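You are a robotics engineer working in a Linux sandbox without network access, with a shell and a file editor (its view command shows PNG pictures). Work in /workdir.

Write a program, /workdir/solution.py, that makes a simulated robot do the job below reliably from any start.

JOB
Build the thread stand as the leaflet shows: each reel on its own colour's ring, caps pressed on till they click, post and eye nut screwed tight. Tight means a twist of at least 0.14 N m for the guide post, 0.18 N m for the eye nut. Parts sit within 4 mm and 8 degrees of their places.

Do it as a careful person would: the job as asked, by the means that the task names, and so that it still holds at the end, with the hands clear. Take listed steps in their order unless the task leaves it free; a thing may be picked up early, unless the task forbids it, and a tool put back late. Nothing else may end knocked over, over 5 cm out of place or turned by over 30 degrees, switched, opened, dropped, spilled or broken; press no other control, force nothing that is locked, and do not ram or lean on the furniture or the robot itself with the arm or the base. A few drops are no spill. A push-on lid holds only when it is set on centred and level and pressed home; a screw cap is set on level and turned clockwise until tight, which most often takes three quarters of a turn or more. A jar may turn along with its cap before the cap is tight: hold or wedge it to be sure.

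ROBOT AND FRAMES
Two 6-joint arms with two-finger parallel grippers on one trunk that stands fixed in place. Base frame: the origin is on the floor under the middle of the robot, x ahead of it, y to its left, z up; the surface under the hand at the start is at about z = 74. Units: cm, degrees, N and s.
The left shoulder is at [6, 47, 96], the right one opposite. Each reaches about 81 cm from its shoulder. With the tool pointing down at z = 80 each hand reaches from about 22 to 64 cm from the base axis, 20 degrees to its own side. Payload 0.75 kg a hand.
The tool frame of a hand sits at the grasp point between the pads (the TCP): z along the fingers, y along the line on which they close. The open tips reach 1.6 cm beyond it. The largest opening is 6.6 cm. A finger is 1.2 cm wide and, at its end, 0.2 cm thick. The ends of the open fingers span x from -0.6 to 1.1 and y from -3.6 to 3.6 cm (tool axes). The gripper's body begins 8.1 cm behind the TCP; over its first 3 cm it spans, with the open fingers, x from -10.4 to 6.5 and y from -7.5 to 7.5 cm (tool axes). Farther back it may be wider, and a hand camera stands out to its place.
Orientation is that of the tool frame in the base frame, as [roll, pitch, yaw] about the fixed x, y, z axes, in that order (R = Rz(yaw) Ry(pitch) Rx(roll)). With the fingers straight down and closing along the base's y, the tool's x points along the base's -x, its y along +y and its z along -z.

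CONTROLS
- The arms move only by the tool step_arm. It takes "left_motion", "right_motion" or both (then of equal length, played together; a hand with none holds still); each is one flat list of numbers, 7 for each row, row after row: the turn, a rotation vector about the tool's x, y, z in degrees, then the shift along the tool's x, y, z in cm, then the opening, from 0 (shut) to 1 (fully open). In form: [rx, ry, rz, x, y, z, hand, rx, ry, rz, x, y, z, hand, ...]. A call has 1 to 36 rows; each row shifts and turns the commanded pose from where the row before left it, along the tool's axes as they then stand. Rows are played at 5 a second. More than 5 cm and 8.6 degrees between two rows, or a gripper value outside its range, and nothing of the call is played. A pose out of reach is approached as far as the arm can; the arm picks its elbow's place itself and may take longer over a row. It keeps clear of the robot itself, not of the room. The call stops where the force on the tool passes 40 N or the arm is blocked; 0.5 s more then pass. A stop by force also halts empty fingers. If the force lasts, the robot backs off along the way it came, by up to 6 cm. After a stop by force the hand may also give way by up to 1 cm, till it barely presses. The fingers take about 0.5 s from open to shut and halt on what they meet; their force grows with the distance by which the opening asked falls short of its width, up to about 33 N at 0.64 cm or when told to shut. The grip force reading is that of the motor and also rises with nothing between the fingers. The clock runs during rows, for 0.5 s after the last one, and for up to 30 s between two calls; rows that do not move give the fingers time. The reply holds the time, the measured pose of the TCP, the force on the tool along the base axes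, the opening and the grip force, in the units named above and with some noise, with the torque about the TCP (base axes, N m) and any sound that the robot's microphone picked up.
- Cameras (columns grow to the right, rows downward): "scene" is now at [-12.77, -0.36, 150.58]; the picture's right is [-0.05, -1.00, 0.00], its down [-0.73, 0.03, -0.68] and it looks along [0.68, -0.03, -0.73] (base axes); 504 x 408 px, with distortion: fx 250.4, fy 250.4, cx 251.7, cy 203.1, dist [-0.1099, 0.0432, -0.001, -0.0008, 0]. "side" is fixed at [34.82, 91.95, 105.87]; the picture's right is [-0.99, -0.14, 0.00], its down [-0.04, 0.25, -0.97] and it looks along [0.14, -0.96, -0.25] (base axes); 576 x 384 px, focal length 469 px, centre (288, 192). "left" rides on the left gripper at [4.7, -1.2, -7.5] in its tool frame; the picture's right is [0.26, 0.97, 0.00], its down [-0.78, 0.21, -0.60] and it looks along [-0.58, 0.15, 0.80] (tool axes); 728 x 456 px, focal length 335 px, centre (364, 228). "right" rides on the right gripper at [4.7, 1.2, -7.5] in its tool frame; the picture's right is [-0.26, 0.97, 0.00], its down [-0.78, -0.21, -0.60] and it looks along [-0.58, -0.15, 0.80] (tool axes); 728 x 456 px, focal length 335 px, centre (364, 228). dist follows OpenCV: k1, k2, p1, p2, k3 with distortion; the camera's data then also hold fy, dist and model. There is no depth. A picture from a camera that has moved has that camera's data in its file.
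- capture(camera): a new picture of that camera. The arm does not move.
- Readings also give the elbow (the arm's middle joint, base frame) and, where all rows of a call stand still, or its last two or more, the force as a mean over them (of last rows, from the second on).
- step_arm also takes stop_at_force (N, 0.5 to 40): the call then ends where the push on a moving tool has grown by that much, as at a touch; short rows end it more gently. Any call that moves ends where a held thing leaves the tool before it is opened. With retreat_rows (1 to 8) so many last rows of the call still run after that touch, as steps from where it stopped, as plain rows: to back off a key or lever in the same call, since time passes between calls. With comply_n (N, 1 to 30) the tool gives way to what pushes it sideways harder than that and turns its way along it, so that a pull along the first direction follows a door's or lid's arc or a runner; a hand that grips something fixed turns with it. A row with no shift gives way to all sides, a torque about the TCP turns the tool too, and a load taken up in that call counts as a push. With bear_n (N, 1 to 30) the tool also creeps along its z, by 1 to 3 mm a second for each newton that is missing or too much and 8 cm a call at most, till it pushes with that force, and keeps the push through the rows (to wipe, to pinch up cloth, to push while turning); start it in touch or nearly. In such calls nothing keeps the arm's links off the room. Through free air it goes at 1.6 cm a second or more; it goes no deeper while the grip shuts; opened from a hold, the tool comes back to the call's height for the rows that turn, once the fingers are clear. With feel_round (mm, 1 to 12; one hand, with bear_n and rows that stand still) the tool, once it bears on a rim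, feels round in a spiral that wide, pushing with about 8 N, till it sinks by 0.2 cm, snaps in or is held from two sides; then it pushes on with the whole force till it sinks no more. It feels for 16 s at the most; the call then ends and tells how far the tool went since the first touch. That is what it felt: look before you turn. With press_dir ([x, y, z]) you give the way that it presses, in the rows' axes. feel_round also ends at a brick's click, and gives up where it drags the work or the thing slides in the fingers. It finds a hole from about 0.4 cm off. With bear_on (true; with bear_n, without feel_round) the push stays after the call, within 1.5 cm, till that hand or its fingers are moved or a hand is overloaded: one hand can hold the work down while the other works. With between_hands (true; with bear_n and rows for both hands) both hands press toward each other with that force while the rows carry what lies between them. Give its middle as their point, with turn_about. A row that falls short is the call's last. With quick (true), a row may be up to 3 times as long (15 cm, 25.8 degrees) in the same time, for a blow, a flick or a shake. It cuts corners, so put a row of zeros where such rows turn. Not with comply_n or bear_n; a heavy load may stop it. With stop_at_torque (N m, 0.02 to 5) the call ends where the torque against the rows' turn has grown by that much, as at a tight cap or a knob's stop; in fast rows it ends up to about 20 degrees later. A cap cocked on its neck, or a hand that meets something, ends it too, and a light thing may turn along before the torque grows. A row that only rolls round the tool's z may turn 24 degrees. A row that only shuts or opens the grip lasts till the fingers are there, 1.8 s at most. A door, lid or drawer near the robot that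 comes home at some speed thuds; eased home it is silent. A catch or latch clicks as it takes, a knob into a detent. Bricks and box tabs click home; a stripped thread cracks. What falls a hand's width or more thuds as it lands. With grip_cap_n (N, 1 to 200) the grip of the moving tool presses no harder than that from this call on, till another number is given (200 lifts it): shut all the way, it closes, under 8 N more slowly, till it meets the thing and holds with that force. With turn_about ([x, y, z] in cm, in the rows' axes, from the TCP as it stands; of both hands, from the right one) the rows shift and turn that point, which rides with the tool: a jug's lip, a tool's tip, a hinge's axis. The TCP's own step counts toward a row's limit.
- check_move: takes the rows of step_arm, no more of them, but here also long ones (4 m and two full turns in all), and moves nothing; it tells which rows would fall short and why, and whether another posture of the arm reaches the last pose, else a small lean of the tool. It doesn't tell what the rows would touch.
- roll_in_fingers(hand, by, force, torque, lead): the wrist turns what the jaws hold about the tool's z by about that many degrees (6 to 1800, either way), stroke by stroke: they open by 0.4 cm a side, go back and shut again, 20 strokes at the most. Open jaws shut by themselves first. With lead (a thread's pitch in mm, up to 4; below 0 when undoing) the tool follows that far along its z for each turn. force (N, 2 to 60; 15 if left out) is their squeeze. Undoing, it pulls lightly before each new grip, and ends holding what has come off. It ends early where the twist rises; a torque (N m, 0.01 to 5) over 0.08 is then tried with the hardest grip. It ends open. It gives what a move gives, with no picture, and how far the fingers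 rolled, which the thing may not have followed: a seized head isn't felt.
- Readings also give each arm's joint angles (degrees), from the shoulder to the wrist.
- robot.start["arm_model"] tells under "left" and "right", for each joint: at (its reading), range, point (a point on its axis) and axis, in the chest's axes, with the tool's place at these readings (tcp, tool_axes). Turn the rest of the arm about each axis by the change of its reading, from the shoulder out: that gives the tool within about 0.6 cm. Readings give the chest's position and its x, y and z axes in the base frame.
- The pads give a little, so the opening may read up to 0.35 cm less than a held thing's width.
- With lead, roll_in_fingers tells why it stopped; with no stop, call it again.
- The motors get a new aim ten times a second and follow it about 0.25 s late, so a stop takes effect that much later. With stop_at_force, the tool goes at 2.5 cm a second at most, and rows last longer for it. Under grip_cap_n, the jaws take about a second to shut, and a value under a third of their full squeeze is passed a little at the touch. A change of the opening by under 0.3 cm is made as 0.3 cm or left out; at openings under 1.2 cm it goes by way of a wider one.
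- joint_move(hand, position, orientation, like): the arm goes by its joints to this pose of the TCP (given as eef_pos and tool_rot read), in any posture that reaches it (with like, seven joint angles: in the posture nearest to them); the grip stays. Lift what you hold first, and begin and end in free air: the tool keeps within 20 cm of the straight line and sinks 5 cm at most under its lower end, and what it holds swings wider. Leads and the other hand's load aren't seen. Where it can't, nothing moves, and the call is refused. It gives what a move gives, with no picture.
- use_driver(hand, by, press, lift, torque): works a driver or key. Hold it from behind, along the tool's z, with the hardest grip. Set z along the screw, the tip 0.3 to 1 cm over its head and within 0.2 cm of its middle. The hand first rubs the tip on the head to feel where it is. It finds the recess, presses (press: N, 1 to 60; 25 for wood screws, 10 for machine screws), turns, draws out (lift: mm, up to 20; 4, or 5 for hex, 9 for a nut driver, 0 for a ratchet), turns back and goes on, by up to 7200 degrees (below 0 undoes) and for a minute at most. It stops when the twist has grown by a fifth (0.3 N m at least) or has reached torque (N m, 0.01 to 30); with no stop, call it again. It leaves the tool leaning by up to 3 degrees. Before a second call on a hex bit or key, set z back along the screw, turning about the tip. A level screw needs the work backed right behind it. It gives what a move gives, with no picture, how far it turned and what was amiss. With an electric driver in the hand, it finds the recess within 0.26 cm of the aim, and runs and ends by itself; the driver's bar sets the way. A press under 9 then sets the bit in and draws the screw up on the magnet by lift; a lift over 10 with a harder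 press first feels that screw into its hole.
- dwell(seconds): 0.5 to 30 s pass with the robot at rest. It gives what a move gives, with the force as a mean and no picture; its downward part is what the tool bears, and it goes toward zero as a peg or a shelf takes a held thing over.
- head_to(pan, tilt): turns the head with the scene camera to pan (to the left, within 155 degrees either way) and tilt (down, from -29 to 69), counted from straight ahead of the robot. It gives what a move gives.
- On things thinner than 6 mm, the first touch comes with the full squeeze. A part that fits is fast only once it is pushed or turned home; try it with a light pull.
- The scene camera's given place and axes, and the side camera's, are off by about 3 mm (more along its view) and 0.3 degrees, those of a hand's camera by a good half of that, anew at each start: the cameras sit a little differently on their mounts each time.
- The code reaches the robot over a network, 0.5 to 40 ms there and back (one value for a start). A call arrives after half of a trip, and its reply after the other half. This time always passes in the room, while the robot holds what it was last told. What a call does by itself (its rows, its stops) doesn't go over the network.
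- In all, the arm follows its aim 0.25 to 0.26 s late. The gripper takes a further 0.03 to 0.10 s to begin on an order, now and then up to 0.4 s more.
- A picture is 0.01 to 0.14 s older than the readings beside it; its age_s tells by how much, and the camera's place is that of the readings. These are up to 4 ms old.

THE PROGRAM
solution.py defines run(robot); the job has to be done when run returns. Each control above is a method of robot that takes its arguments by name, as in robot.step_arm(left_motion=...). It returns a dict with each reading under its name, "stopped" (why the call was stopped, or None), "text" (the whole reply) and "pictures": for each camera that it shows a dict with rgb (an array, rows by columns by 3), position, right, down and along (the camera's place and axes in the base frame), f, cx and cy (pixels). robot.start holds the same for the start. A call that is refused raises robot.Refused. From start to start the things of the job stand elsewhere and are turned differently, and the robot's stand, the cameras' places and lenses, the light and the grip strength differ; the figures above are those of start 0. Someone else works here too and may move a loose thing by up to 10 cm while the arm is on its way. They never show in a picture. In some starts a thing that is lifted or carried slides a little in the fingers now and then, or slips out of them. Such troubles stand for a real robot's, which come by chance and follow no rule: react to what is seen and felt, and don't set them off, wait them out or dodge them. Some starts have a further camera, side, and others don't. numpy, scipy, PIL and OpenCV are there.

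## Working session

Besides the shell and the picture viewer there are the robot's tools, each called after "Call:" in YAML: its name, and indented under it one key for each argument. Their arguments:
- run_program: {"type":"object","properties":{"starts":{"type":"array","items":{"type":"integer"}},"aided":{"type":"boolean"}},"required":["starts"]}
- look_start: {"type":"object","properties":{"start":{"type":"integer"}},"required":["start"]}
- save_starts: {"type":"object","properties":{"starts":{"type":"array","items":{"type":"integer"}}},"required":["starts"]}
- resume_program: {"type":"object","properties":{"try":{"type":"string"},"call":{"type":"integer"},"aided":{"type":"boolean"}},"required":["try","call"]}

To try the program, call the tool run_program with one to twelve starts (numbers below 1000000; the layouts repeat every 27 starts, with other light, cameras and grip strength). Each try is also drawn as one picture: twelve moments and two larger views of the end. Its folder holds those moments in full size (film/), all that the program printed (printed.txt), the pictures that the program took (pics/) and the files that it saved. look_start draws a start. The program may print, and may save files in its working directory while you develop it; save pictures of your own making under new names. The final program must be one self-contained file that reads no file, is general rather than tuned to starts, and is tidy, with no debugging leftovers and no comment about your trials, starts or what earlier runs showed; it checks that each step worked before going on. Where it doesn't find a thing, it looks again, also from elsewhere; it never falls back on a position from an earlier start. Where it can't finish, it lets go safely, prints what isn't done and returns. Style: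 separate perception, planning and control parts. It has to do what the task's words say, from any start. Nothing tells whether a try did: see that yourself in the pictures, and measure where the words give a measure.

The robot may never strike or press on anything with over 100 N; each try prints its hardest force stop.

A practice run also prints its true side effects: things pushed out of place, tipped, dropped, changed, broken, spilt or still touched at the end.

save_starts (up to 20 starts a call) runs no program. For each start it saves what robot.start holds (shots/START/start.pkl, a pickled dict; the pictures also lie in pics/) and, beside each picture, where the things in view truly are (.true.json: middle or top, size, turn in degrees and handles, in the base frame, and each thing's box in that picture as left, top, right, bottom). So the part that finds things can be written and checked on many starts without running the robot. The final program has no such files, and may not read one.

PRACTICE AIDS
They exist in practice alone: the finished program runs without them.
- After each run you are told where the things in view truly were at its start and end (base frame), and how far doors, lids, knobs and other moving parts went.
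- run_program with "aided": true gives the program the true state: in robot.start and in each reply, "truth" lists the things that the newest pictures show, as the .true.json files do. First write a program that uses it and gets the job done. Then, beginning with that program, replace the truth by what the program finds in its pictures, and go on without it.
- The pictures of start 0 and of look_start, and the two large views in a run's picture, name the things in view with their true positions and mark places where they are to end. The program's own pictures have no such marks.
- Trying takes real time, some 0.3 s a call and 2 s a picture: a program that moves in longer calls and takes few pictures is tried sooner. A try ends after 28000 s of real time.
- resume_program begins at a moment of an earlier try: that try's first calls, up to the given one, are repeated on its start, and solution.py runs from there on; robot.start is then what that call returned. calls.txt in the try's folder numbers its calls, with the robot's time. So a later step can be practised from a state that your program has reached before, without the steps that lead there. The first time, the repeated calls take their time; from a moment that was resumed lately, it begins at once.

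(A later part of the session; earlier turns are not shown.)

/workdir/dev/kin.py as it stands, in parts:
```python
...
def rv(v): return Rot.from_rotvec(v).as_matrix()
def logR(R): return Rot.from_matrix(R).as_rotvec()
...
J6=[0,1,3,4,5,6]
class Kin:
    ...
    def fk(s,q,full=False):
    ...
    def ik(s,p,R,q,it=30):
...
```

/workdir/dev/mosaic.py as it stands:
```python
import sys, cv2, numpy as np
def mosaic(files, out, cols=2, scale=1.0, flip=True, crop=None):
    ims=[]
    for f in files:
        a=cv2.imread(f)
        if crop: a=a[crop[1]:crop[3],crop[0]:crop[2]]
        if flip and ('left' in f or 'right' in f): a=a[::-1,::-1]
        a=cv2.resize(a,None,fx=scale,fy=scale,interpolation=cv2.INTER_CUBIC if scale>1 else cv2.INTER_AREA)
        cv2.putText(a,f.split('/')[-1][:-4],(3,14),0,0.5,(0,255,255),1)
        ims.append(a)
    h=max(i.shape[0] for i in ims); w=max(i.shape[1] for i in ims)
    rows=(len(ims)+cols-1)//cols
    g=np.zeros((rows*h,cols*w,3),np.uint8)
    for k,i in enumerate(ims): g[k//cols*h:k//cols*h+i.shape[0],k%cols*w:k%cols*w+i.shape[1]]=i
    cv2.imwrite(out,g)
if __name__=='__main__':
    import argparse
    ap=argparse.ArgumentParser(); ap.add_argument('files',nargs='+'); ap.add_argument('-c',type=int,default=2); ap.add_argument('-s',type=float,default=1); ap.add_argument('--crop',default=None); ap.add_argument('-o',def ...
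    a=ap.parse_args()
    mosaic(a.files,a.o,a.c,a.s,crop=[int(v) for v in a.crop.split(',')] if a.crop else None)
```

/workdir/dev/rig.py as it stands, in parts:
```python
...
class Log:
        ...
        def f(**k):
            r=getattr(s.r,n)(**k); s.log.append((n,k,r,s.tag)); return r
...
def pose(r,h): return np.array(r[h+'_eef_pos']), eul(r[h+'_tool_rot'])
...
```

Call:
run_program:
  starts: [0,27,54,81]
  aided: true

```text
start 0: the program ran to its end; ended at 92 s after 96 calls; force stops 0; side effects: none; picture: runs/004_start0/film.png
truly, at the start (base frame, cm): thread stand base middle [47.5, 2.5, 77.2], turned -90.0 degrees; spindle middle [51.5, 31.5, 79.4], turned -90.0 degrees; teal silk reel middle [40.9, -11.1, 76.5], turned -2.0 degrees; spindle middle [51.5, 26.5, 79.4], turned -90.0 degrees; silver silk reel middle [55.5, 31.4, 76.5], turned -2.0 degrees; spindle middle [51.5, 21.5, 79.4], turned -90.0 degrees; blue silk reel middle [38.4, 36.9, 76.5], turned 69.0 degrees; spindle middle [51.5, 16.5, 79.4], turned -90.0 degrees; green silk reel middle [31.0, -12.7, 76.5], turned -3.0 degrees; tension disc middle [55.4, -21.7, 75.5], turned -169.0 degrees; reel cap middle [46.6, 24.1, 75.7], turned 33.0 degrees; reel cap middle [38.1, 41.8, 74.6], turned -128.0 degrees; reel cap middle [57.9, -26.7, 75.7], turned 164.0 degrees; reel cap middle [46.2, -25.9, 75.7], turned 78.0 degrees; guide post middle [51.5, -11.5, 82.7], turned -90.0 degrees; eye nut middle [51.9, -31.7, 76.4], turned -133.0 degrees
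truly, at the end (base frame, cm): thread stand base middle [47.5, 2.5, 77.2], turned -90.0 degrees; spindle middle [51.5, 31.5, 79.4], turned -90.0 degrees; teal silk reel middle [40.9, -11.1, 76.5], turned -2.0 degrees; spindle middle [51.5, 26.5, 79.4], turned -90.0 degrees; silver silk reel middle [55.5, 31.4, 76.5], turned -2.0 degrees; spindle middle [51.5, 21.5, 79.4], turned -90.0 degrees; blue silk reel middle [38.4, 36.9, 76.5], turned 69.0 degrees; spindle middle [51.5, 16.5, 79.4], turned -90.0 degrees; green silk reel middle [31.0, -12.7, 76.5], turned -3.0 degrees; tension disc middle [55.4, -21.7, 75.5], turned -169.0 degrees; reel cap middle [46.6, 24.1, 75.7], turned 33.0 degrees; reel cap middle [38.1, 41.8, 74.6], turned -128.0 degrees; reel cap middle [57.9, -26.7, 75.7], turned 164.0 degrees; reel cap middle [46.2, -25.9, 75.7], turned 78.0 degrees; guide post middle [51.5, -11.5, 82.7], turned -90.0 degrees; eye nut middle [51.9, -31.7, 76.4], turned -133.0 degrees
wall 139.81815433502197 09:48:03

start 27: the program ran to its end; ended at 92 s after 96 calls; force stops 0; side effects: none; picture: runs/004_start27/film.png
truly, at the start (base frame, cm): thread stand base middle [47.5, 2.5, 77.2], turned -90.0 degrees; spindle middle [51.5, 31.5, 79.4], turned -90.0 degrees; teal silk reel middle [40.9, -11.1, 76.5], turned -2.0 degrees; spindle middle [51.5, 26.5, 79.4], turned -90.0 degrees; silver silk reel middle [55.5, 31.4, 76.5], turned -2.0 degrees; spindle middle [51.5, 21.5, 79.4], turned -90.0 degrees; blue silk reel middle [38.4, 36.9, 76.5], turned 69.0 degrees; spindle middle [51.5, 16.5, 79.4], turned -90.0 degrees; green silk reel middle [31.0, -12.7, 76.5], turned -3.0 degrees; tension disc middle [55.4, -21.7, 75.5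], turned -169.0 degrees; reel cap middle [46.6, 24.1, 75.7], turned 33.0 degrees; reel cap middle [38.1, 41.8, 74.6], turned -128.0 degrees; reel cap middle [57.9, -26.7, 75.7], turned 164.0 degrees; reel cap middle [46.2, -25.9, 75.7], turned 78.0 degrees; guide post middle [51.5, -11.5, 82.7], turned -90.0 degrees; eye nut middle [51.9, -31.7, 76.4], turned -133.0 degrees
truly, at the end (base frame, cm): thread stand base middle [47.5, 2.5, 77.2], turned -90.0 degrees; spindle middle [51.5, 31.5, 79.4], turned -90.0 degrees; teal silk reel middle [40.9, -11.1, 76.5], turned -2.0 degrees; spindle middle [51.5, 26.5, 79.4], turned -90.0 degrees; silver silk reel middle [55.5, 31.4, 76.5], turned -2.0 degrees; spindle middle [51.5, 21.5, 79.4], turned -90.0 degrees; blue silk reel middle [38.4, 36.9, 76.5], turned 69.0 degrees; spindle middle [51.5, 16.5, 79.4], turned -90.0 degrees; green silk reel middle [31.0, -12.7, 76.5], turned -3.0 degrees; tension disc middle [55.4, -21.7, 75.5], turned -169.0 degrees; reel cap middle [46.6, 24.1, 75.7], turned 33.0 degrees; reel cap middle [38.1, 41.8, 74.6], turned -128.0 degrees; reel cap middle [57.9, -26.7, 75.7], turned 164.0 degrees; reel cap middle [46.2, -25.9, 75.7], turned 78.0 degrees; guide post middle [51.5, -11.5, 82.7], turned -90.0 degrees; eye nut middle [51.9, -31.7, 76.4], turned -133.0 degrees
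wall 138.38257575035095 09:48:05

start 54: the program ran to its end; ended at 91 s after 96 calls; force stops 0; side effects: none; picture: runs/004_start54/film.png
truly, at the start (base frame, cm): thread stand base middle [47.5, 2.5, 77.2], turned -90.0 degrees; spindle middle [51.5, 31.5, 79.4], turned -90.0 degrees; teal silk reel middle [40.9, -11.1, 76.5], turned -2.0 degrees; spindle middle [51.5, 26.5, 79.4], turned -90.0 degrees; silver silk reel middle [55.5, 31.4, 76.5], turned -2.0 degrees; spindle middle [51.5, 21.5, 79.4], turned -90.0 degrees; blue silk reel middle [38.4, 36.9, 76.5], turned 69.0 degrees; spindle middle [51.5, 16.5, 79.4], turned -90.0 degrees; green silk reel middle [31.0, -12.7, 76.5], turned -3.0 degrees; tension disc middle [55.4, -21.7, 75.5], turned -169.0 degrees; reel cap middle [46.6, 24.1, 75.7], turned 33.0 degrees; reel cap middle [38.1, 41.8, 74.6], turned -128.0 degrees; reel cap middle [57.9, -26.7, 75.7], turned 164.0 degrees; reel cap middle [46.2, -25.9, 75.7], turned 78.0 degrees; guide post middle [51.5, -11.5, 82.7], turned -90.0 degrees; eye nut middle [51.9, -31.7, 76.4], turned -133.0 degrees
truly, at the end (base frame, cm): thread stand base middle [47.5, 2.5, 77.2], turned -90.0 degrees; spindle middle [51.5, 31.5, 79.4], turned -90.0 degrees; teal silk reel middle [40.9, -11.1, 76.5], turned -2.0 degrees; spindle middle [51.5, 26.5, 79.4], turned -90.0 degrees; silver silk reel middle [55.5, 31.4, 76.5], turned -2.0 degrees; spindle middle [51.5, 21.5, 79.4], turned -90.0 degrees; blue silk reel middle [38.4, 36.9, 76.5], turned 69.0 degrees; spindle middle [51.5, 16.5, 79.4], turned -90.0 degrees; green silk reel middle [31.0, -12.7, 76.5], turned -3.0 degrees; tension disc middle [55.4, -21.7, 75.5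], turned -169.0 degrees; reel cap middle [46.6, 24.1, 75.7], turned 33.0 degrees; reel cap middle [38.1, 41.8, 74.6], turned -128.0 degrees; reel cap middle [57.9, -26.7, 75.7], turned 164.0 degrees; reel cap middle [46.2, -25.9, 75.7], turned 78.0 degrees; guide post middle [51.5, -11.5, 82.7], turned -90.0 degrees; eye nut middle [51.9, -31.7, 76.4], turned -133.0 degrees
wall 140.90754175186157 09:48:08

start 81: the program ran to its end; ended at 90 s after 96 calls; force stops 0; side effects: none; picture: runs/004_start81/film.png
truly, at the start (base frame, cm): thread stand base middle [47.5, 2.5, 77.2], turned -90.0 degrees; spindle middle [51.5, 31.5, 79.4], turned -90.0 degrees; teal silk reel middle [40.9, -11.1, 76.5], turned -2.0 degrees; spindle middle [51.5, 26.5, 79.4], turned -90.0 degrees; silver silk reel middle [55.5, 31.4, 76.5], turned -2.0 degrees; spindle middle [51.5, 21.5, 79.4], turned -90.0 degrees; blue silk reel middle [38.4, 36.9, 76.5], turned 69.0 degrees; spindle middle [51.5, 16.5, 79.4], turned -90.0 degrees; green silk reel middle [31.0, -12.7, 76.5], turned -3.0 degrees; tension disc middle [55.4, -21.7, 75.5], turned -169.0 degrees; reel cap middle [46.6, 24.1, 75.7], turned 33.0 degrees; reel cap middle [38.1, 41.8, 74.6], turned -128.0 degrees; reel cap middle [57.9, -26.7, 75.7], turned 164.0 degrees; reel cap middle [46.2, -25.9, 75.7], turned 78.0 degrees; guide post middle [51.5, -11.5, 82.7], turned -90.0 degrees; eye nut middle [51.9, -31.7, 76.4], turned -133.0 degrees
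truly, at the end (base frame, cm): thread stand base middle [47.5, 2.5, 77.2], turned -90.0 degrees; spindle middle [51.5, 31.5, 79.4], turned -90.0 degrees; teal silk reel middle [40.9, -11.1, 76.5], turned -2.0 degrees; spindle middle [51.5, 26.5, 79.4], turned -90.0 degrees; silver silk reel middle [55.5, 31.4, 76.5], turned -2.0 degrees; spindle middle [51.5, 21.5, 79.4], turned -90.0 degrees; blue silk reel middle [38.4, 36.9, 76.5], turned 69.0 degrees; spindle middle [51.5, 16.5, 79.4], turned -90.0 degrees; green silk reel middle [31.0, -12.7, 76.5], turned -3.0 degrees; tension disc middle [55.4, -21.7, 75.5], turned -169.0 degrees; reel cap middle [46.6, 24.1, 75.7], turned 33.0 degrees; reel cap middle [38.1, 41.8, 74.6], turned -128.0 degrees; reel cap middle [57.9, -26.7, 75.7], turned 164.0 degrees; reel cap middle [46.2, -25.9, 75.7], turned 78.0 degrees; guide post middle [51.5, -11.5, 82.7], turned -90.0 degrees; eye nut middle [51.9, -31.7, 76.4], turned -133.0 degrees
wall 137.375093460083 09:48:06
```

```bash
cd /workdir; ls runs; tail -n 2 runs/*/printed.txt | cut -c1-200
```

```text
003_start0
004_start0
004_start27
004_start54
004_start81
==> runs/003_start0/printed.txt <==
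left [47.  2. 90.] -> [45.87, 6.38, 88.92] [178.8, -1.4, -179.9] [0.7, -0.5, -3.1] 29.6 None [] 0.93
left [50. 21. 90.] -> [48.84, 24.86, 89.63] [-179.9, -0.9, -179.7] [8.5, -4.9, -1.1] 31.6 None [] 2.06

==> runs/004_start0/printed.txt <==
wall 139.81815433502197 09:48:03

==> runs/004_start27/printed.txt <==
wall 138.38257575035095 09:48:05

==> runs/004_start54/printed.txt <==
wall 140.90754175186157 09:48:08

==> runs/004_start81/printed.txt <==
wall 137.375093460083 09:48:06
```

```bash
cd /workdir/dev; cat > /tmp/a.py <<'E'
import sys; sys.path.insert(0,'/workdir/dev')
from rig import *
np.set_printoptions(precision=2,suppress=True,linewidth=200)
L=pickle.load(open('/workdir/runs/004_start0/log.pkl','rb'))
st=L[0][2]; K={h:Kin(st,h) for h in('left','right')}
qp={h:K[h].q0 for h in K}
n=0
for nm,k,r,tag in L[1:]:
    if nm!='step_arm': continue
    h,p,R=tag
    q=np.radians(np.array(r[h+'_joint angles'])[J6]); pm,Rm=pose(r,h)
    pf,Rf,J,_,_=K[h].fk(q,True)
    qc,e=K[h].ik(p,R,q); qm,_=K[h].ik(pm,Rm,q)
    J=J.copy(); J[:3]/=100
    tau=J.T@np.r_[r[h+'_ft_force'],r[h+'_moment']]
    n+=1
    if n<16: print(h[0],'fk',pf-pm,np.degrees(logR(Rf@Rm.T)),'dq',np.degrees(qc-qp[h]).round(0),'cmd-meas',np.degrees(qc-qm),'tau',tau)
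    qp[h]=qm
r=[r for nm,k,r,t in L if nm=='capture'][3]
print({k:v for k,v in r.items() if k not in('pictures','truth')}); p=list(r['pictures'].values())[0]; print({k:v for k,v in p.items() if k!='rgb'})
E
python3 /tmp/a.py; cd /workdir/runs/004_start0/pics;  python3 /workdir/dev/mosaic.py $(ls *side.png | tail -2) $(ls *left.png | sed -n 3,6p) -o /workdir/view/m.png
```

```text
l fk [-0.   -0.01 -0.02] [ 0.06  0.03 -0.05] dq [-56. -40.  58.  -0. -20. -56.] cmd-meas [ 0.12 -0.31 -0.03 -1.05  0.01  0.43] tau [ 0.02 -0.25 -1.95  0.04 -0.94  0.08]
r fk [-0.02 -0.02  0.01] [-0.02  0.02  0.  ] dq [-46. -32.  47.  -0. -17. -46.] cmd-meas [-0.25 -0.25  0.07 -0.72  0.15 -0.3 ] tau [ 0.08 -0.1  -1.55  0.09 -0.86  0.06]
l fk [-0.02  0.    0.02] [-0.04 -0.06  0.01] dq [ 29.  48. -51.  -2.   7. -68.] cmd-meas [ 0.56  0.33 -0.69 -0.9   0.16 -0.05] tau [-0.27  0.49  2.41  0.05  1.67  0.1 ]
l fk [-0.07 -0.   -0.02] [-0.03  0.1   0.  ] dq [ 12.  24. -35.   1.   5.   3.] cmd-meas [ 0.07 -0.34  0.63 -0.25 -0.48  0.08] tau [ 0.39  0.88  2.04  0.04  1.93 -0.06]
l fk [-0.04  0.01 -0.04] [ 0.05  0.05 -0.02] dq [ -8. -41.  62.   2. -30.  -1.] cmd-meas [-0.14 -1.02  0.94 -0.25 -0.55 -0.15] tau [-0.01 -0.18 -2.07  0.1  -1.3   0.07]
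l fk [ 0.   -0.01 -0.  ] [-0.06 -0.05  0.03] dq [12. -5.  5. -4. -4. 54.] cmd-meas [ 0.39 -0.6   0.19 -0.48 -0.12  0.7 ] tau [ 0.03  0.15 -1.32 -0.01 -1.03 -0.05]
l fk [ 0.   -0.    0.01] [-0.08 -0.03  0.11] dq [-10.  22. -42.   6.  24. -36.] cmd-meas [-0.1   0.28 -0.61 -0.27  0.06 -0.47] tau [ 0.25  1.26  2.73 -0.07  1.8   0.08]
l fk [-0.   -0.01  0.  ] [ 0.02 -0.07  0.03] dq [ 17. -17.  37.  -9. -22.  39.] cmd-meas [ 0.1  -0.7   0.44 -0.43 -0.28  0.53] tau [ 0.22  0.11 -2.03  0.01 -1.39 -0.07]
l fk [0.03 0.   0.05] [-0.07 -0.06  0.11] dq [  2.  -2.  14.  -2. -25.  50.] cmd-meas [ 0.34 -0.51  0.49 -0.67 -0.29  0.99] tau [-0.43 -0.01 -1.55 -0.17 -0.86 -0.05]
l fk [-0.04  0.   -0.04] [-0.03  0.05  0.  ] dq [ -25.   -9.   -7.   15.   15. -103.] cmd-meas [-0.   -0.52 -1.1  -0.73  0.3   0.07] tau [ 0.15  1.69  1.45 -0.04  0.25  0.06]
l fk [ 0.01  0.06 -0.02] [0.03 0.03 0.05] dq [ 10.  32. -39. -11.  26.  -9.] cmd-meas [ 0.39  0.48 -0.93 -0.88  0.41 -0.1 ] tau [-0.16  0.95  2.65 -0.07  1.78  0.07]
l fk [ 0.01  0.02 -0.03] [0.07 0.04 0.11] dq [ 3. -2. -7. -0.  5. 55.] cmd-meas [ 0.49 -1.31 -0.42 -0.55  0.07  0.69] tau [-0.39  2.1   1.23 -0.17  0.01 -0.06]
l fk [ 0.    0.04 -0.05] [0.04 0.02 0.03] dq [ 17.  12. -26.  -4.  20.  83.] cmd-meas [ 0.05  0.08 -0.08  0.13 -0.21  0.18] tau [-0.19  1.51  3.05 -0.14  2.76 -0.07]
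l fk [-0.01  0.04 -0.03] [0.07 0.02 0.02] dq [ -8.  -8.  20.  -1.  -5. -82.] cmd-meas [-0.25 -1.49  0.97 -0.38 -0.39 -0.61] tau [ 0.16 -0.53 -2.96  0.14 -2.51  0.09]
l fk [-0.02 -0.02  0.04] [-0.03  0.03  0.01] dq [ -9.  -9.  21.   9. -31.  14.] cmd-meas [-0.04 -1.1   0.38 -0.15 -0.22  0.3 ] tau [ 0.18 -0.36 -2.58  0.04 -1.82 -0.11]
{'stopped': None, 'text': 'taken', 'taken': ''}
{'position': array([46.02, 10.94, 99.04]), 'right': array([ 1.  , -0.03, -0.  ]), 'down': array([-0.02, -0.78,  0.62]), 'along': array([-0.02, -0.62, -0.78]), 'f': 335.3, 'cx': 364.0, 'cy': 228.0, 'age_s': 0.103}
```

View /workdir/view/m.png

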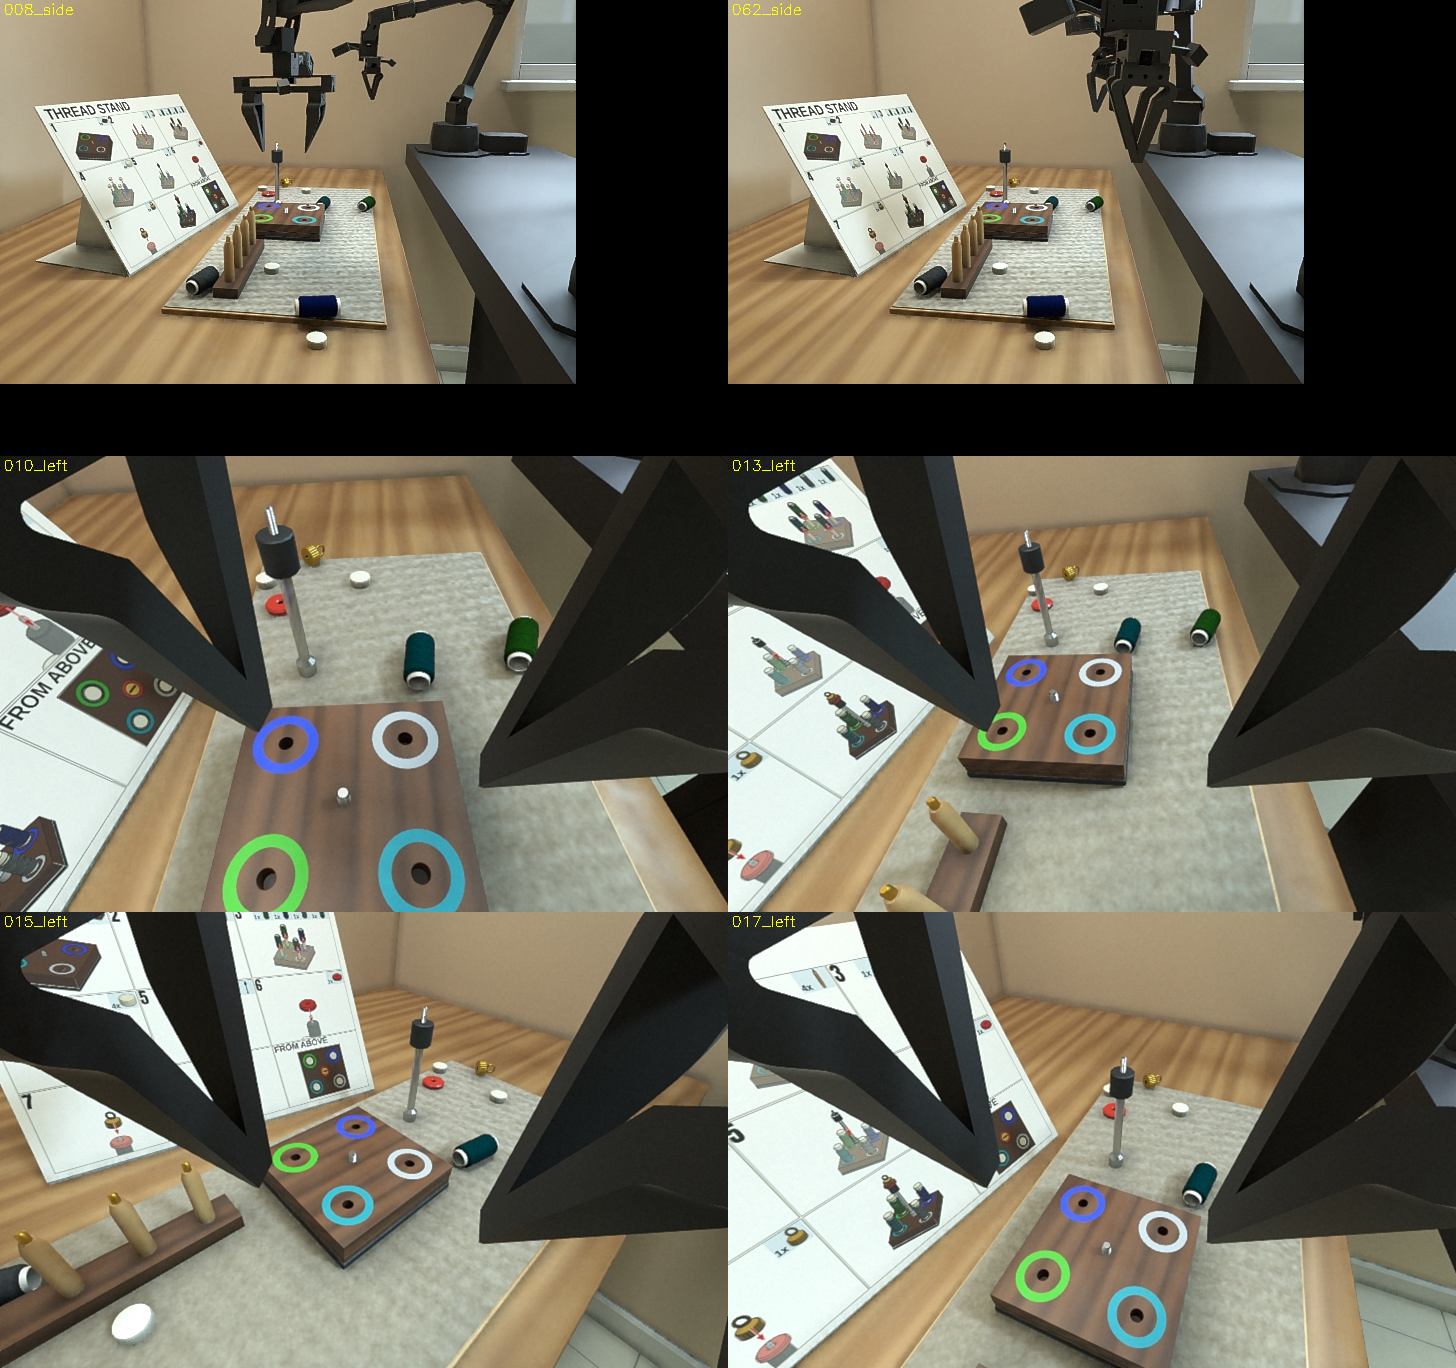

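```bash
cd /workdir/dev; cat > ringfit.py <<'E'
import sys; sys.path.insert(0,'/workdir/dev')
from rig import *
import cv2
from scipy.ndimage import map_coordinates, gaussian_filter
from scipy.optimize import least_squares
def camR(p):
    R=np.array([p['right'],p['down'],p['along']]).T; u,_,vt=np.linalg.svd(R); return u@vt
def proj(X,c,R,p):
    Y=(X-c)@R; return np.stack([p['f']*Y[...,0]/Y[...,2]+p['cx']-0.5,p['f']*Y[...,1]/Y[...,2]+p['cy']-0.5],-1)
SG=np.array([[1,1],[1,-1],[-1,-1],[-1,1]],float) # green blue silver teal
def masks(rgb):
    h=cv2.cvtColor(rgb,cv2.COLOR_RGB2HSV).astype(int); H,S,V=h[...,0],h[...,1],h[...,2]
    return [(H>38)&(H<70)&(S>100)&(V>130),(H>108)&(H<135)&(S>80)&(V>130),(S<50)&(V>150),(H>80)&(H<102)&(S>80)&(V>130)]
def edges(rgb,c,R,p,B,geo,rng=4):
    a,ro,ri=geo; im=gaussian_filter(rgb.astype(float),(0.7,0.7,0)); out=[]
    th=np.linspace(0,2*np.pi,48,endpoint=False); U=np.stack([np.cos(th),np.sin(th),0*th],1); T=np.stack([-np.sin(th),np.cos(th),0*th],1)
    for k in range(4):
        C=B+np.r_[SG[k]*a,0]
        for j,(r,sg) in enumerate(((ro,-1),(ri,1))):
            X=C+r*U; uv=proj(X,c,R,p); t=proj(X+0.01*T,c,R,p)-uv; n=np.stack([t[:,1],-t[:,0]],1); n/=np.linalg.norm(n,axis=1)[:,None]
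            n*=np.sign(((proj(X+0.01*U,c,R,p)-uv)*n).sum(1))[:,None]
            s=np.arange(-rng,rng+0.01,0.25); P=uv[:,None]+s[None,:,None]*n[:,None]
            ch=[1,2,2,2][k]
            v=map_coordinates(im[...,ch],[P[...,1],P[...,0]],order=1,cval=np.nan); g=sg*np.gradient(v,axis=1)*4
            g=gaussian_filter(g,(0,2))
            for i in range(48):
                if np.isnan(g[i]).any(): continue
                m=g[i].argmax()
                if m in(0,len(s)-1) or g[i,m]<12 or v[i].min()<45: continue
                d=0.5*(g[i,m-1]-g[i,m+1])/(g[i,m-1]-2*g[i,m]+g[i,m+1])
                out.append((k,j,th[i],*(uv[i]+(s[m]+d*0.25)*n[i]),*n[i]))
    return np.array(out)
def resid(E,c,R,p,B,geo):
    a,ro,ri=geo; r=np.where(E[:,1]==0,ro,ri)
    X=B+np.c_[SG[E[:,0].astype(int)]*a+r[:,None]*np.c_[np.cos(E[:,2]),np.sin(E[:,2])],0*r]
    return ((proj(X,c,R,p)-E[:,3:5])*E[:,5:7]).sum(1)
def fit(p,B,geo):
    c=p['position'].copy(); R=camR(p); rgb=p['rgb']; M=[cv2.GaussianBlur(m.astype(np.float32),(0,0),1.5) for m in masks(rgb)]
    th=np.linspace(0,2*np.pi,24,endpoint=False); U=np.stack([np.cos(th),np.sin(th),0*th],1)
    cen=[];
    S=np.zeros((121,121)); each=[]
    for k in range(4):
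        C=B+np.r_[SG[k]*geo[0],0]; s=0
        for r,w in(((geo[1]+geo[2])/2,1),(1.0,-1)):
            for u,v in proj(C+r*U,c,R,p): s=s+w*cv2.getRectSubPix(np.pad(M[k],100),(121,121),(u+100,v+100))/24
        each.append(s); S+=cv2.GaussianBlur(s,(0,0),3)
    y,x=np.unravel_index(S.argmax(),S.shape); O=[];X=[]
    for k in range(4):
        s=each[k][max(0,y-9):y+10,max(0,x-9):x+10]; yy,xx=np.unravel_index(s.argmax(),s.shape)
        C=B+np.r_[SG[k]*geo[0],0]
        if s.max()>0.3: O.append(proj(C,c,R,p)+[xx+max(0,x-9)-60,yy+max(0,y-9)-60]); X.append(C)
    if len(O)<3: return None
    X=np.array(X);O=np.array(O)
    v=least_squares(lambda v:np.r_[(proj(X,c+v[:3],R@rv(v[3:]),p)-O).ravel(),v[:3]*1.0],np.zeros(6)).x
    c=c+v[:3];R=R@rv(v[3:])
    for rng in(5,4,3,2.5):
        E=edges(rgb,c,R,p,B,geo,rng)
        o=least_squares(lambda v:resid(E,c+v[:3],R@rv(v[3:]),p,B,geo),np.zeros(6),loss='cauchy',f_scale=0.5); v=o.x
        c=c+v[:3];R=R@rv(v[3:])
    return c,R,E,np.median(np.abs(o.fun))
if __name__=='__main__':
    np.set_printoptions(precision=2,suppress=True,linewidth=200)
    B=np.array([47.5,2.5,78.1]); geo=[4.5,2.3,1.6]
    L=pickle.load(open('/workdir/runs/004_start0/log.pkl','rb'))
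    for it in range(2):
        F=[]
        for nm,k,r,tag in L[1:]:
            if nm=='capture' and k['camera'] in('left','right'):
                p=r['pictures'][k['camera']]; f=fit(p,B,geo)
                if f and len(f[2])>250 and f[3]<0.6: F.append((p,)+f)
        print(len(F),np.median([f[4] for f in F]))
        def res(v):
            return np.concatenate([resid(f[3],f[1]+v[2+6*i:5+6*i],f[2]@rv(v[5+6*i:8+6*i]),f[0],B,[geo[0],v[0],v[1]]) for i,f in enumerate(F[:10])])
        v=least_squares(res,np.r_[geo[1:],np.zeros(60)],loss='cauchy',f_scale=0.5).x; geo[1:]=v[:2]; print(geo)
    for p,c,R,E,m in F: print(len(E),round(m,2),c-p['position'],np.degrees(logR(R@camR(p).T)),np.degrees(logR(camR(p).T@R)))
E
python3 ringfit.py
```

```text
3 0.5544163827680377
[4.5, np.float64(2.522544392525612), np.float64(1.6138587219252298)]
38 0.2702909027552737
[4.5, np.float64(2.483962725411568), np.float64(1.6719110006621882)]
384 0.3 [-0.61  1.46  1.37] [-1.46 -2.42  0.56] [-1.79  2.1   0.83]
372 0.28 [-0.83  1.26  1.5 ] [-1.58 -2.35  0.26] [-1.82  1.79  1.25]
381 0.27 [-1.8   0.9   1.26] [-2.16 -1.95 -0.01] [-2.9  -0.26 -0.14]
384 0.41 [-0.78  0.86  1.66] [-1.61 -2.29  0.65] [-2.38  1.45  0.69]
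288 0.24 [-1.91  0.54  1.3 ] [-2.3  -1.45 -0.15] [-2.67 -0.46 -0.28]
384 0.23 [-2.5   0.31  1.11] [-2.2  -1.37 -0.15] [-1.37 -1.8  -1.27]
384 0.27 [-1.02  1.61  1.6 ] [-1.23 -2.33  1.04] [-1.88  1.91  0.92]
322 0.57 [-0.7   0.77  1.16] [-1.97 -2.33  0.58] [-1.79  2.25  1.17]
378 0.49 [-1.09  0.48  1.36] [-1.81 -2.12  0.04] [-2.79 -0.03  0.17]
384 0.31 [-2.2  -0.87  1.71] [-2.35 -1.49  0.27] [-0.44 -2.04 -1.85]
305 0.43 [-1.57  0.04  1.37] [-2.03 -1.74  0.34] [-2.67  0.21 -0.34]
360 0.49 [-1.26  0.41  1.07] [-1.62 -2.2   0.34] [-2.69 -0.52 -0.26]
384 0.27 [-2.41  0.66  1.57] [-2.72 -0.58 -0.71] [-2.67 -0.59 -0.88]
384 0.31 [-1.87  0.62  1.36] [-2.15 -1.88  0.03] [-2.73 -0.67 -0.49]
382 0.37 [-2.34 -0.21  1.34] [-2.44 -0.75 -0.82] [-1.2  -1.89 -1.47]
324 0.48 [-0.72  0.63  1.11] [-2.31 -1.75 -0.01] [-2.6   1.05  0.72]
286 0.47 [-1.64 -0.34  1.13] [-1.59 -1.86  0.28] [-2.4  -0.24 -0.51]
384 0.35 [-1.93 -0.16  1.5 ] [-2.41 -1.67 -0.01] [-2.14 -1.62 -1.17]
383 0.42 [-1.31  0.52  1.56] [-1.88 -1.81  0.58] [-2.59  0.64  0.04]
384 0.3 [-1.58  1.04  1.27] [-2.1  -1.87  0.3 ] [-2.68  0.83  0.33]
360 0.24 [-1.69 -0.31  1.45] [-1.48 -3.05  1.31] [-2.48  0.29 -2.64]
384 0.17 [-0.28 -1.07  1.58] [-2.6  -2.49  1.35] [ 1.5  -1.14 -3.35]
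384 0.24 [-0.6  -0.79  1.58] [-1.76 -2.45  2.1 ] [ 0.04 -0.38 -3.66]
384 0.17 [-1.37 -0.94  1.  ] [-1.6 -2.9  2.4] [-1.96 -0.11 -3.59]
384 0.23 [-1.72 -0.15  0.98] [-1.29 -3.06  2.08] [-2.71  0.46 -2.79]
384 0.22 [-0.3  -0.84  1.75] [-2.5  -2.66  0.91] [ 1.66 -1.7  -2.92]
384 0.14 [-1.28 -1.32  0.87] [-2.07 -2.37  3.12] [-0.33  1.01 -4.3 ]
384 0.22 [-1.74 -0.34  0.99] [-1.1  -3.05  2.31] [-2.63  1.63 -2.51]
384 0.12 [-0.96 -1.7   1.42] [-1.97 -2.54  2.02] [ 0.06 -0.37 -3.77]
374 0.3 [-1.39 -0.35  0.84] [-1.44 -2.54  2.92] [-1.29  2.05 -3.34]
384 0.2 [-1.24 -0.54  0.96] [-1.03 -2.63  2.66] [-1.43  1.13 -3.42]
384 0.29 [-1.32 -0.42  0.95] [-1.38 -3.01  2.2 ] [-2.43  0.13 -3.15]
319 0.25 [-1.02 -0.64  0.91] [-1.86 -2.87  2.21] [-0.4  -0.82 -3.96]
384 0.2 [-0.26 -0.88  1.62] [-2.55 -2.56  1.4 ] [ 2.01 -0.89 -3.19]
384 0.18 [-1.   -1.07  1.14] [-1.79 -2.94  2.66] [-1.5  -0.79 -4.01]
375 0.13 [-1.42 -1.51  0.95] [-1.99 -2.8   2.71] [-0.3   0.78 -4.3 ]
384 0.14 [-1.3  -1.38  1.07] [-1.39 -2.47  2.57] [-1.19  0.58 -3.59]
341 0.28 [-1.28 -0.78  0.94] [-1.55 -2.85  2.35] [-1.26 -0.56 -3.76]
```

```bash
cd /workdir/dev; cat > cal1.py <<'E'
from ringfit import *
np.set_printoptions(precision=2,suppress=True,linewidth=200)
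B=np.array([47.5,2.5,78.1]); geo=[4.5,2.484,1.672]
D={}
for s in(0,27,54,81):
    L=pickle.load(open(f'/workdir/runs/004_start{s}/log.pkl','rb')); st=L[0][2]; last=st; qp={}
    for nm,k,r,tag in L[1:]:
        if nm=='step_arm': prev=last; last=r
        if nm=='capture' and k['camera'] in('left','right'):
            h=k['camera']; p=r['pictures'][h]; f=fit(p,B,geo)
            if f and len(f[2])>250 and f[3]<0.6:
                K=Kin(st,h); q=np.radians(np.array(last[h+'_joint angles'])[J6]); q,_=K.ik(*pose(last,h),q)
                q0=np.radians(np.array(prev[h+'_joint angles'])[J6])
                D.setdefault((s,h),[]).append(dict(K=K,q=q,dq=q-q0,pose=pose(last,h),cam={a:b for a,b in p.items() if a!='rgb'},c=f[0],R=f[1],E=f[2],F=last[h+'_ft_force'],M=last[h+'_moment']))
pickle.dump(D,open('/tmp/cal.pkl','wb'))
for k,v in D.items():
    print(k,len(v)); 
    if k[0]==0:
      for d in v[:3]:
        p,R=d['pose']; print(R.T@(d['cam']['position']-p),(R.T@camR(d['cam'])).T.ravel().round(4).tolist())
E
python3 cal1.py
cat > cal2.py <<'E'
from ringfit import *
np.set_printoptions(precision=2,suppress=True,linewidth=200)
B=np.array([47.5,2.5,78.1]); D=pickle.load(open('/tmp/cal.pkl','rb'))
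def lever(K,q):
    p,R,J,P,A=K.fk(q,True); g=np.array([0,0,-1.])
    pts=[P[2],P[4],p-12*R[:,2],p-12*R[:,2]-5*R[:,0]]
    return np.array([[np.cross(X-P[i],g)@A[i] for X in pts] for i in range(6)])
def run(name,terms):
    print('==',name)
    for key,V in D.items():
        for d in V: d['lev']=lever(d['K'],d['q'])
        def res(v,split=False):
            o=[]
            for d in V:
                dq=np.radians(v[:6]).copy(); i=13
                if 'sag' in terms:
                    l=d['lev']; dq[1]+=np.radians(v[i])*(0.5*l[1,0]+0.5*l[1,1]+l[1,2])/80; dq[2]+=np.radians(v[i+1])*(0.4*l[2,1]+l[2,2])/45; dq[4]+=np.radians(v[i+2])*l[4,2]/8; dq[3]+=np.radians(v[i+3])*l[3,2]/8; i+=4
                if 'back' in terms:
                    dq+=np.radians(v[i:i+6])*np.tanh(d['dq']/0.03); i+=6
                if 'gsign' in terms:
                    l=d['lev'];dq[4]+=np.radians(v[i])*np.tanh(l[4,2]/0.5); dq[3]+=np.radians(v[i+1])*np.tanh(l[3,2]/0.5); i+=2
                p,R=d['K'].fk(d['q']+dq); pr,Rr=d['pose']
                c=p+R@(Rr.T@(d['cam']['position']-pr)+v[6:9]); Rc=R@rv(np.radians(v[9:12]))@Rr.T@camR(d['cam'])
                ct=B+(d['c']-B)*(1+v[12]/100)
                e=Rc.T@(B-c)-d['R'].T@(B-ct)
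                o.append(np.r_[e*[1,1,0.5]/0.05,np.degrees(logR(Rc.T@d['R']))/0.3])
            o=np.array(o)
            if split: return o
            return np.r_[o.ravel(),v[:6]/3,v[6:9]/0.15,v[9:12]/0.2,v[12]/10,v[13:]/3]
        n=13+4*('sag' in terms)+6*('back' in terms)+2*('gsign' in terms)
        v=least_squares(res,np.zeros(n),loss='soft_l1').x; o=res(v,True)
        print(key,'off',v[:6],'cam',v[6:12],'sc',v[12].round(1),v[13:],'| rms mm,deg',np.sqrt((o**2).mean(0))*[.5,.5,1,.3,.3,.3])
run('offsets',[]); run('sag',['sag']); run('sag+back',['sag','back'])
E
python3 cal2.py
```

```text
(0, 'left') 21
[ 4.77 -1.27 -7.6 ] [0.2533, 0.9674, 0.0002, -0.7771, 0.2036, -0.5955, -0.5761, 0.1507, 0.8033]
[ 4.77 -1.31 -7.61] [0.255, 0.9669, 0.0015, -0.7759, 0.2056, -0.5964, -0.577, 0.151, 0.8027]
[ 4.77 -1.3  -7.61] [0.2541, 0.9672, 0.0006, -0.7769, 0.2045, -0.5955, -0.5761, 0.1509, 0.8034]
(0, 'right') 18
[ 4.7   1.28 -7.65] [-0.2581, 0.9661, -0.001, -0.7743, -0.2074, -0.5979, -0.5778, -0.1536, 0.8016]
[ 4.69  1.27 -7.69] [-0.2571, 0.9664, -0.0007, -0.7748, -0.2066, -0.5974, -0.5775, -0.1531, 0.8019]
[ 4.7   1.22 -7.69] [-0.2578, 0.9662, 0.0014, -0.7753, -0.206, -0.597, -0.5766, -0.155, 0.8022]
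(27, 'left') 21
(27, 'right') 20
(54, 'left') 21
(54, 'right') 20
(81, 'left') 20
(81, 'right') 18
== offsets
(0, 'left') off [ 0.66 -0.2   0.86 -0.07 -3.18  0.75] cam [ 0.3  -0.09  0.06 -0.22 -0.21  0.  ] sc -7.0 [] | rms mm,deg [1.29 1.07 0.78 0.11 0.28 0.18]
(0, 'right') off [ 1.37  0.31 -0.21 -3.54 -0.27  0.14] cam [ 0.13 -0.2  -0.1   0.02  0.05  0.02] sc -5.2 [] | rms mm,deg [0.98 0.54 0.8  0.11 0.21 0.2 ]
(27, 'left') off [ 0.68 -0.3   0.91 -0.12 -3.04  0.85] cam [ 0.11 -0.25  0.3  -0.14 -0.16  0.01] sc -7.2 [] | rms mm,deg [1.08 0.99 0.63 0.09 0.19 0.15]
(27, 'right') off [ 1.43  0.29 -0.22 -3.56 -0.33  0.26] cam [-0.24  0.03  0.03  0.01 -0.04 -0.01] sc -6.0 [] | rms mm,deg [0.4  0.28 0.39 0.07 0.08 0.09]
(54, 'left') off [ 0.64 -0.33  0.93 -0.11 -3.08  1.1 ] cam [ 0.11 -0.24  0.28 -0.16 -0.2   0.01] sc -7.4 [] | rms mm,deg [1.11 0.98 0.68 0.11 0.22 0.17]
(54, 'right') off [ 1.44  0.34 -0.17 -3.65 -0.33  0.18] cam [-0.07  0.11  0.14  0.    0.14 -0.02] sc -6.1 [] | rms mm,deg [0.37 0.27 0.3  0.06 0.08 0.08]
(81, 'left') off [ 0.66 -0.45  1.21 -0.09 -3.15  0.99] cam [ 0.25 -0.17  0.14 -0.07 -0.25  0.01] sc -7.6 [] | rms mm,deg [1.12 1.23 0.8  0.14 0.21 0.17]
(81, 'right') off [ 1.45  0.26 -0.19 -3.54 -0.29  0.38] cam [ 0.2   0.1  -0.29 -0.26  0.02 -0.01] sc -6.1 [] | rms mm,deg [0.56 0.29 0.35 0.07 0.11 0.08]
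== sag
(0, 'left') off [ 0.68 -1.45  1.45 -0.09 -3.28  0.76] cam [ 0.25 -0.06  0.09 -0.17 -0.08  0.  ] sc -6.5 [ 0.75 -0.11 -0.06  1.07] | rms mm,deg [1.02 0.65 0.7  0.16 0.25 0.19]
(0, 'right') off [ 1.4  -0.04  0.5  -3.6  -0.26  0.17] cam [ 0.06 -0.2   0.11 -0.01  0.01  0.02] sc -5.4 [ 0.16 -0.75  0.86  1.24] | rms mm,deg [0.86 0.48 0.72 0.09 0.18 0.2 ]
(27, 'left') off [ 0.7  -1.48  1.75 -0.15 -3.19  0.86] cam [ 0.07 -0.25  0.29 -0.08 -0.03  0.01] sc -6.7 [ 0.73 -0.38 -0.15  1.  ] | rms mm,deg [0.77 0.43 0.5  0.15 0.16 0.13]
(27, 'right') off [ 1.42  0.23 -0.13 -3.56 -0.37  0.26] cam [-0.26  0.04  0.11  0.01 -0.05 -0.01] sc -6.2 [ 0.05 -0.12  0.38  0.15] | rms mm,deg [0.34 0.26 0.3  0.07 0.06 0.08]
(54, 'left') off [ 0.65 -1.74  2.22 -0.14 -3.22  1.12] cam [ 0.07 -0.25  0.31 -0.08 -0.02  0.01] sc -6.7 [ 0.85 -0.85  0.09  0.98] | rms mm,deg [0.87 0.44 0.49 0.14 0.17 0.14]
(54, 'right') off [ 1.42  0.41 -0.22 -3.63 -0.28  0.15] cam [-0.09  0.12  0.23  0.01  0.07 -0.02] sc -6.3 [-0.03 -0.08  0.35  0.51] | rms mm,deg [0.26 0.23 0.24 0.07 0.06 0.07]
(81, 'left') off [ 0.66 -1.83  0.89 -0.14 -3.25  1.  ] cam [ 0.2  -0.2   0.16  0.05 -0.07  0.01] sc -7.0 [ 0.85  0.84 -0.2   1.16] | rms mm,deg [0.89 0.45 0.66 0.2  0.17 0.14]
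(81, 'right') off [ 1.47 -0.12 -0.13 -3.57 -0.33  0.39] cam [ 0.1   0.08 -0.07 -0.28  0.   -0.01] sc -6.4 [0.19 0.03 0.66 0.81] | rms mm,deg [0.47 0.28 0.24 0.07 0.08 0.1 ]
== sag+back
(0, 'left') off [ 0.67 -1.51  2.25 -0.05 -3.24  0.77] cam [ 0.22 -0.05  0.12 -0.2  -0.13  0.  ] sc -6.5 [ 0.76 -0.93 -0.04  0.83 -0.02 -0.05 -0.09 -0.09 -0.02 -0.23] | rms mm,deg [0.85 0.66 0.64 0.16 0.18 0.19]
(0, 'right') off [ 1.41 -0.06  0.14 -3.6  -0.26  0.24] cam [-0.03 -0.21  0.13  0.01 -0.04  0.02] sc -5.6 [ 0.14 -0.21  0.69  0.72  0.01 -0.   -0.02 -0.09 -0.03 -0.19] | rms mm,deg [0.66 0.45 0.73 0.09 0.13 0.17]
(27, 'left') off [ 0.71 -1.49  2.   -0.15 -3.19  0.91] cam [ 0.06 -0.24  0.31 -0.07 -0.05  0.01] sc -6.8 [ 0.72 -0.62 -0.11  0.48 -0.01 -0.02 -0.03 -0.09  0.   -0.06] | rms mm,deg [0.73 0.34 0.49 0.15 0.15 0.14]
(27, 'right') off [ 1.41  0.15 -0.07 -3.54 -0.37  0.24] cam [-0.31  0.03  0.16  0.02 -0.07 -0.01] sc -6.3 [ 0.07 -0.13  0.42 -0.04  0.03 -0.02 -0.02 -0.02 -0.01  0.02] | rms mm,deg [0.27 0.19 0.25 0.07 0.06 0.08]
(54, 'left') off [ 0.66 -1.68  2.41 -0.16 -3.23  1.15] cam [ 0.07 -0.24  0.3  -0.08 -0.06  0.01] sc -6.7 [ 0.8  -1.03  0.08  0.51 -0.01 -0.   -0.01 -0.09  0.02 -0.06] | rms mm,deg [0.84 0.34 0.47 0.14 0.17 0.16]
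(54, 'right') off [ 1.41  0.37 -0.18 -3.63 -0.26  0.15] cam [-0.1   0.11  0.25  0.01  0.05 -0.02] sc -6.3 [-0.02 -0.09  0.35  0.34  0.02  0.    0.   -0.02 -0.    0.01] | rms mm,deg [0.23 0.22 0.23 0.07 0.06 0.07]
(81, 'left') off [ 0.66 -1.87  1.43 -0.14 -3.25  1.03] cam [ 0.2  -0.19  0.17  0.05 -0.11  0.01] sc -7.0 [ 0.87  0.29 -0.1   0.94 -0.01 -0.   -0.   -0.07  0.04 -0.12] | rms mm,deg [0.85 0.36 0.62 0.2  0.15 0.17]
(81, 'right') off [ 1.41 -0.15 -0.14 -3.51 -0.34  0.36] cam [ 0.04  0.08 -0.05 -0.25 -0.03 -0.01] sc -6.4 [ 0.15  0.18  0.5   0.55  0.06 -0.02 -0.04 -0.01 -0.04 -0.  ] | rms mm,deg [0.32 0.25 0.23 0.05 0.06 0.07]
```

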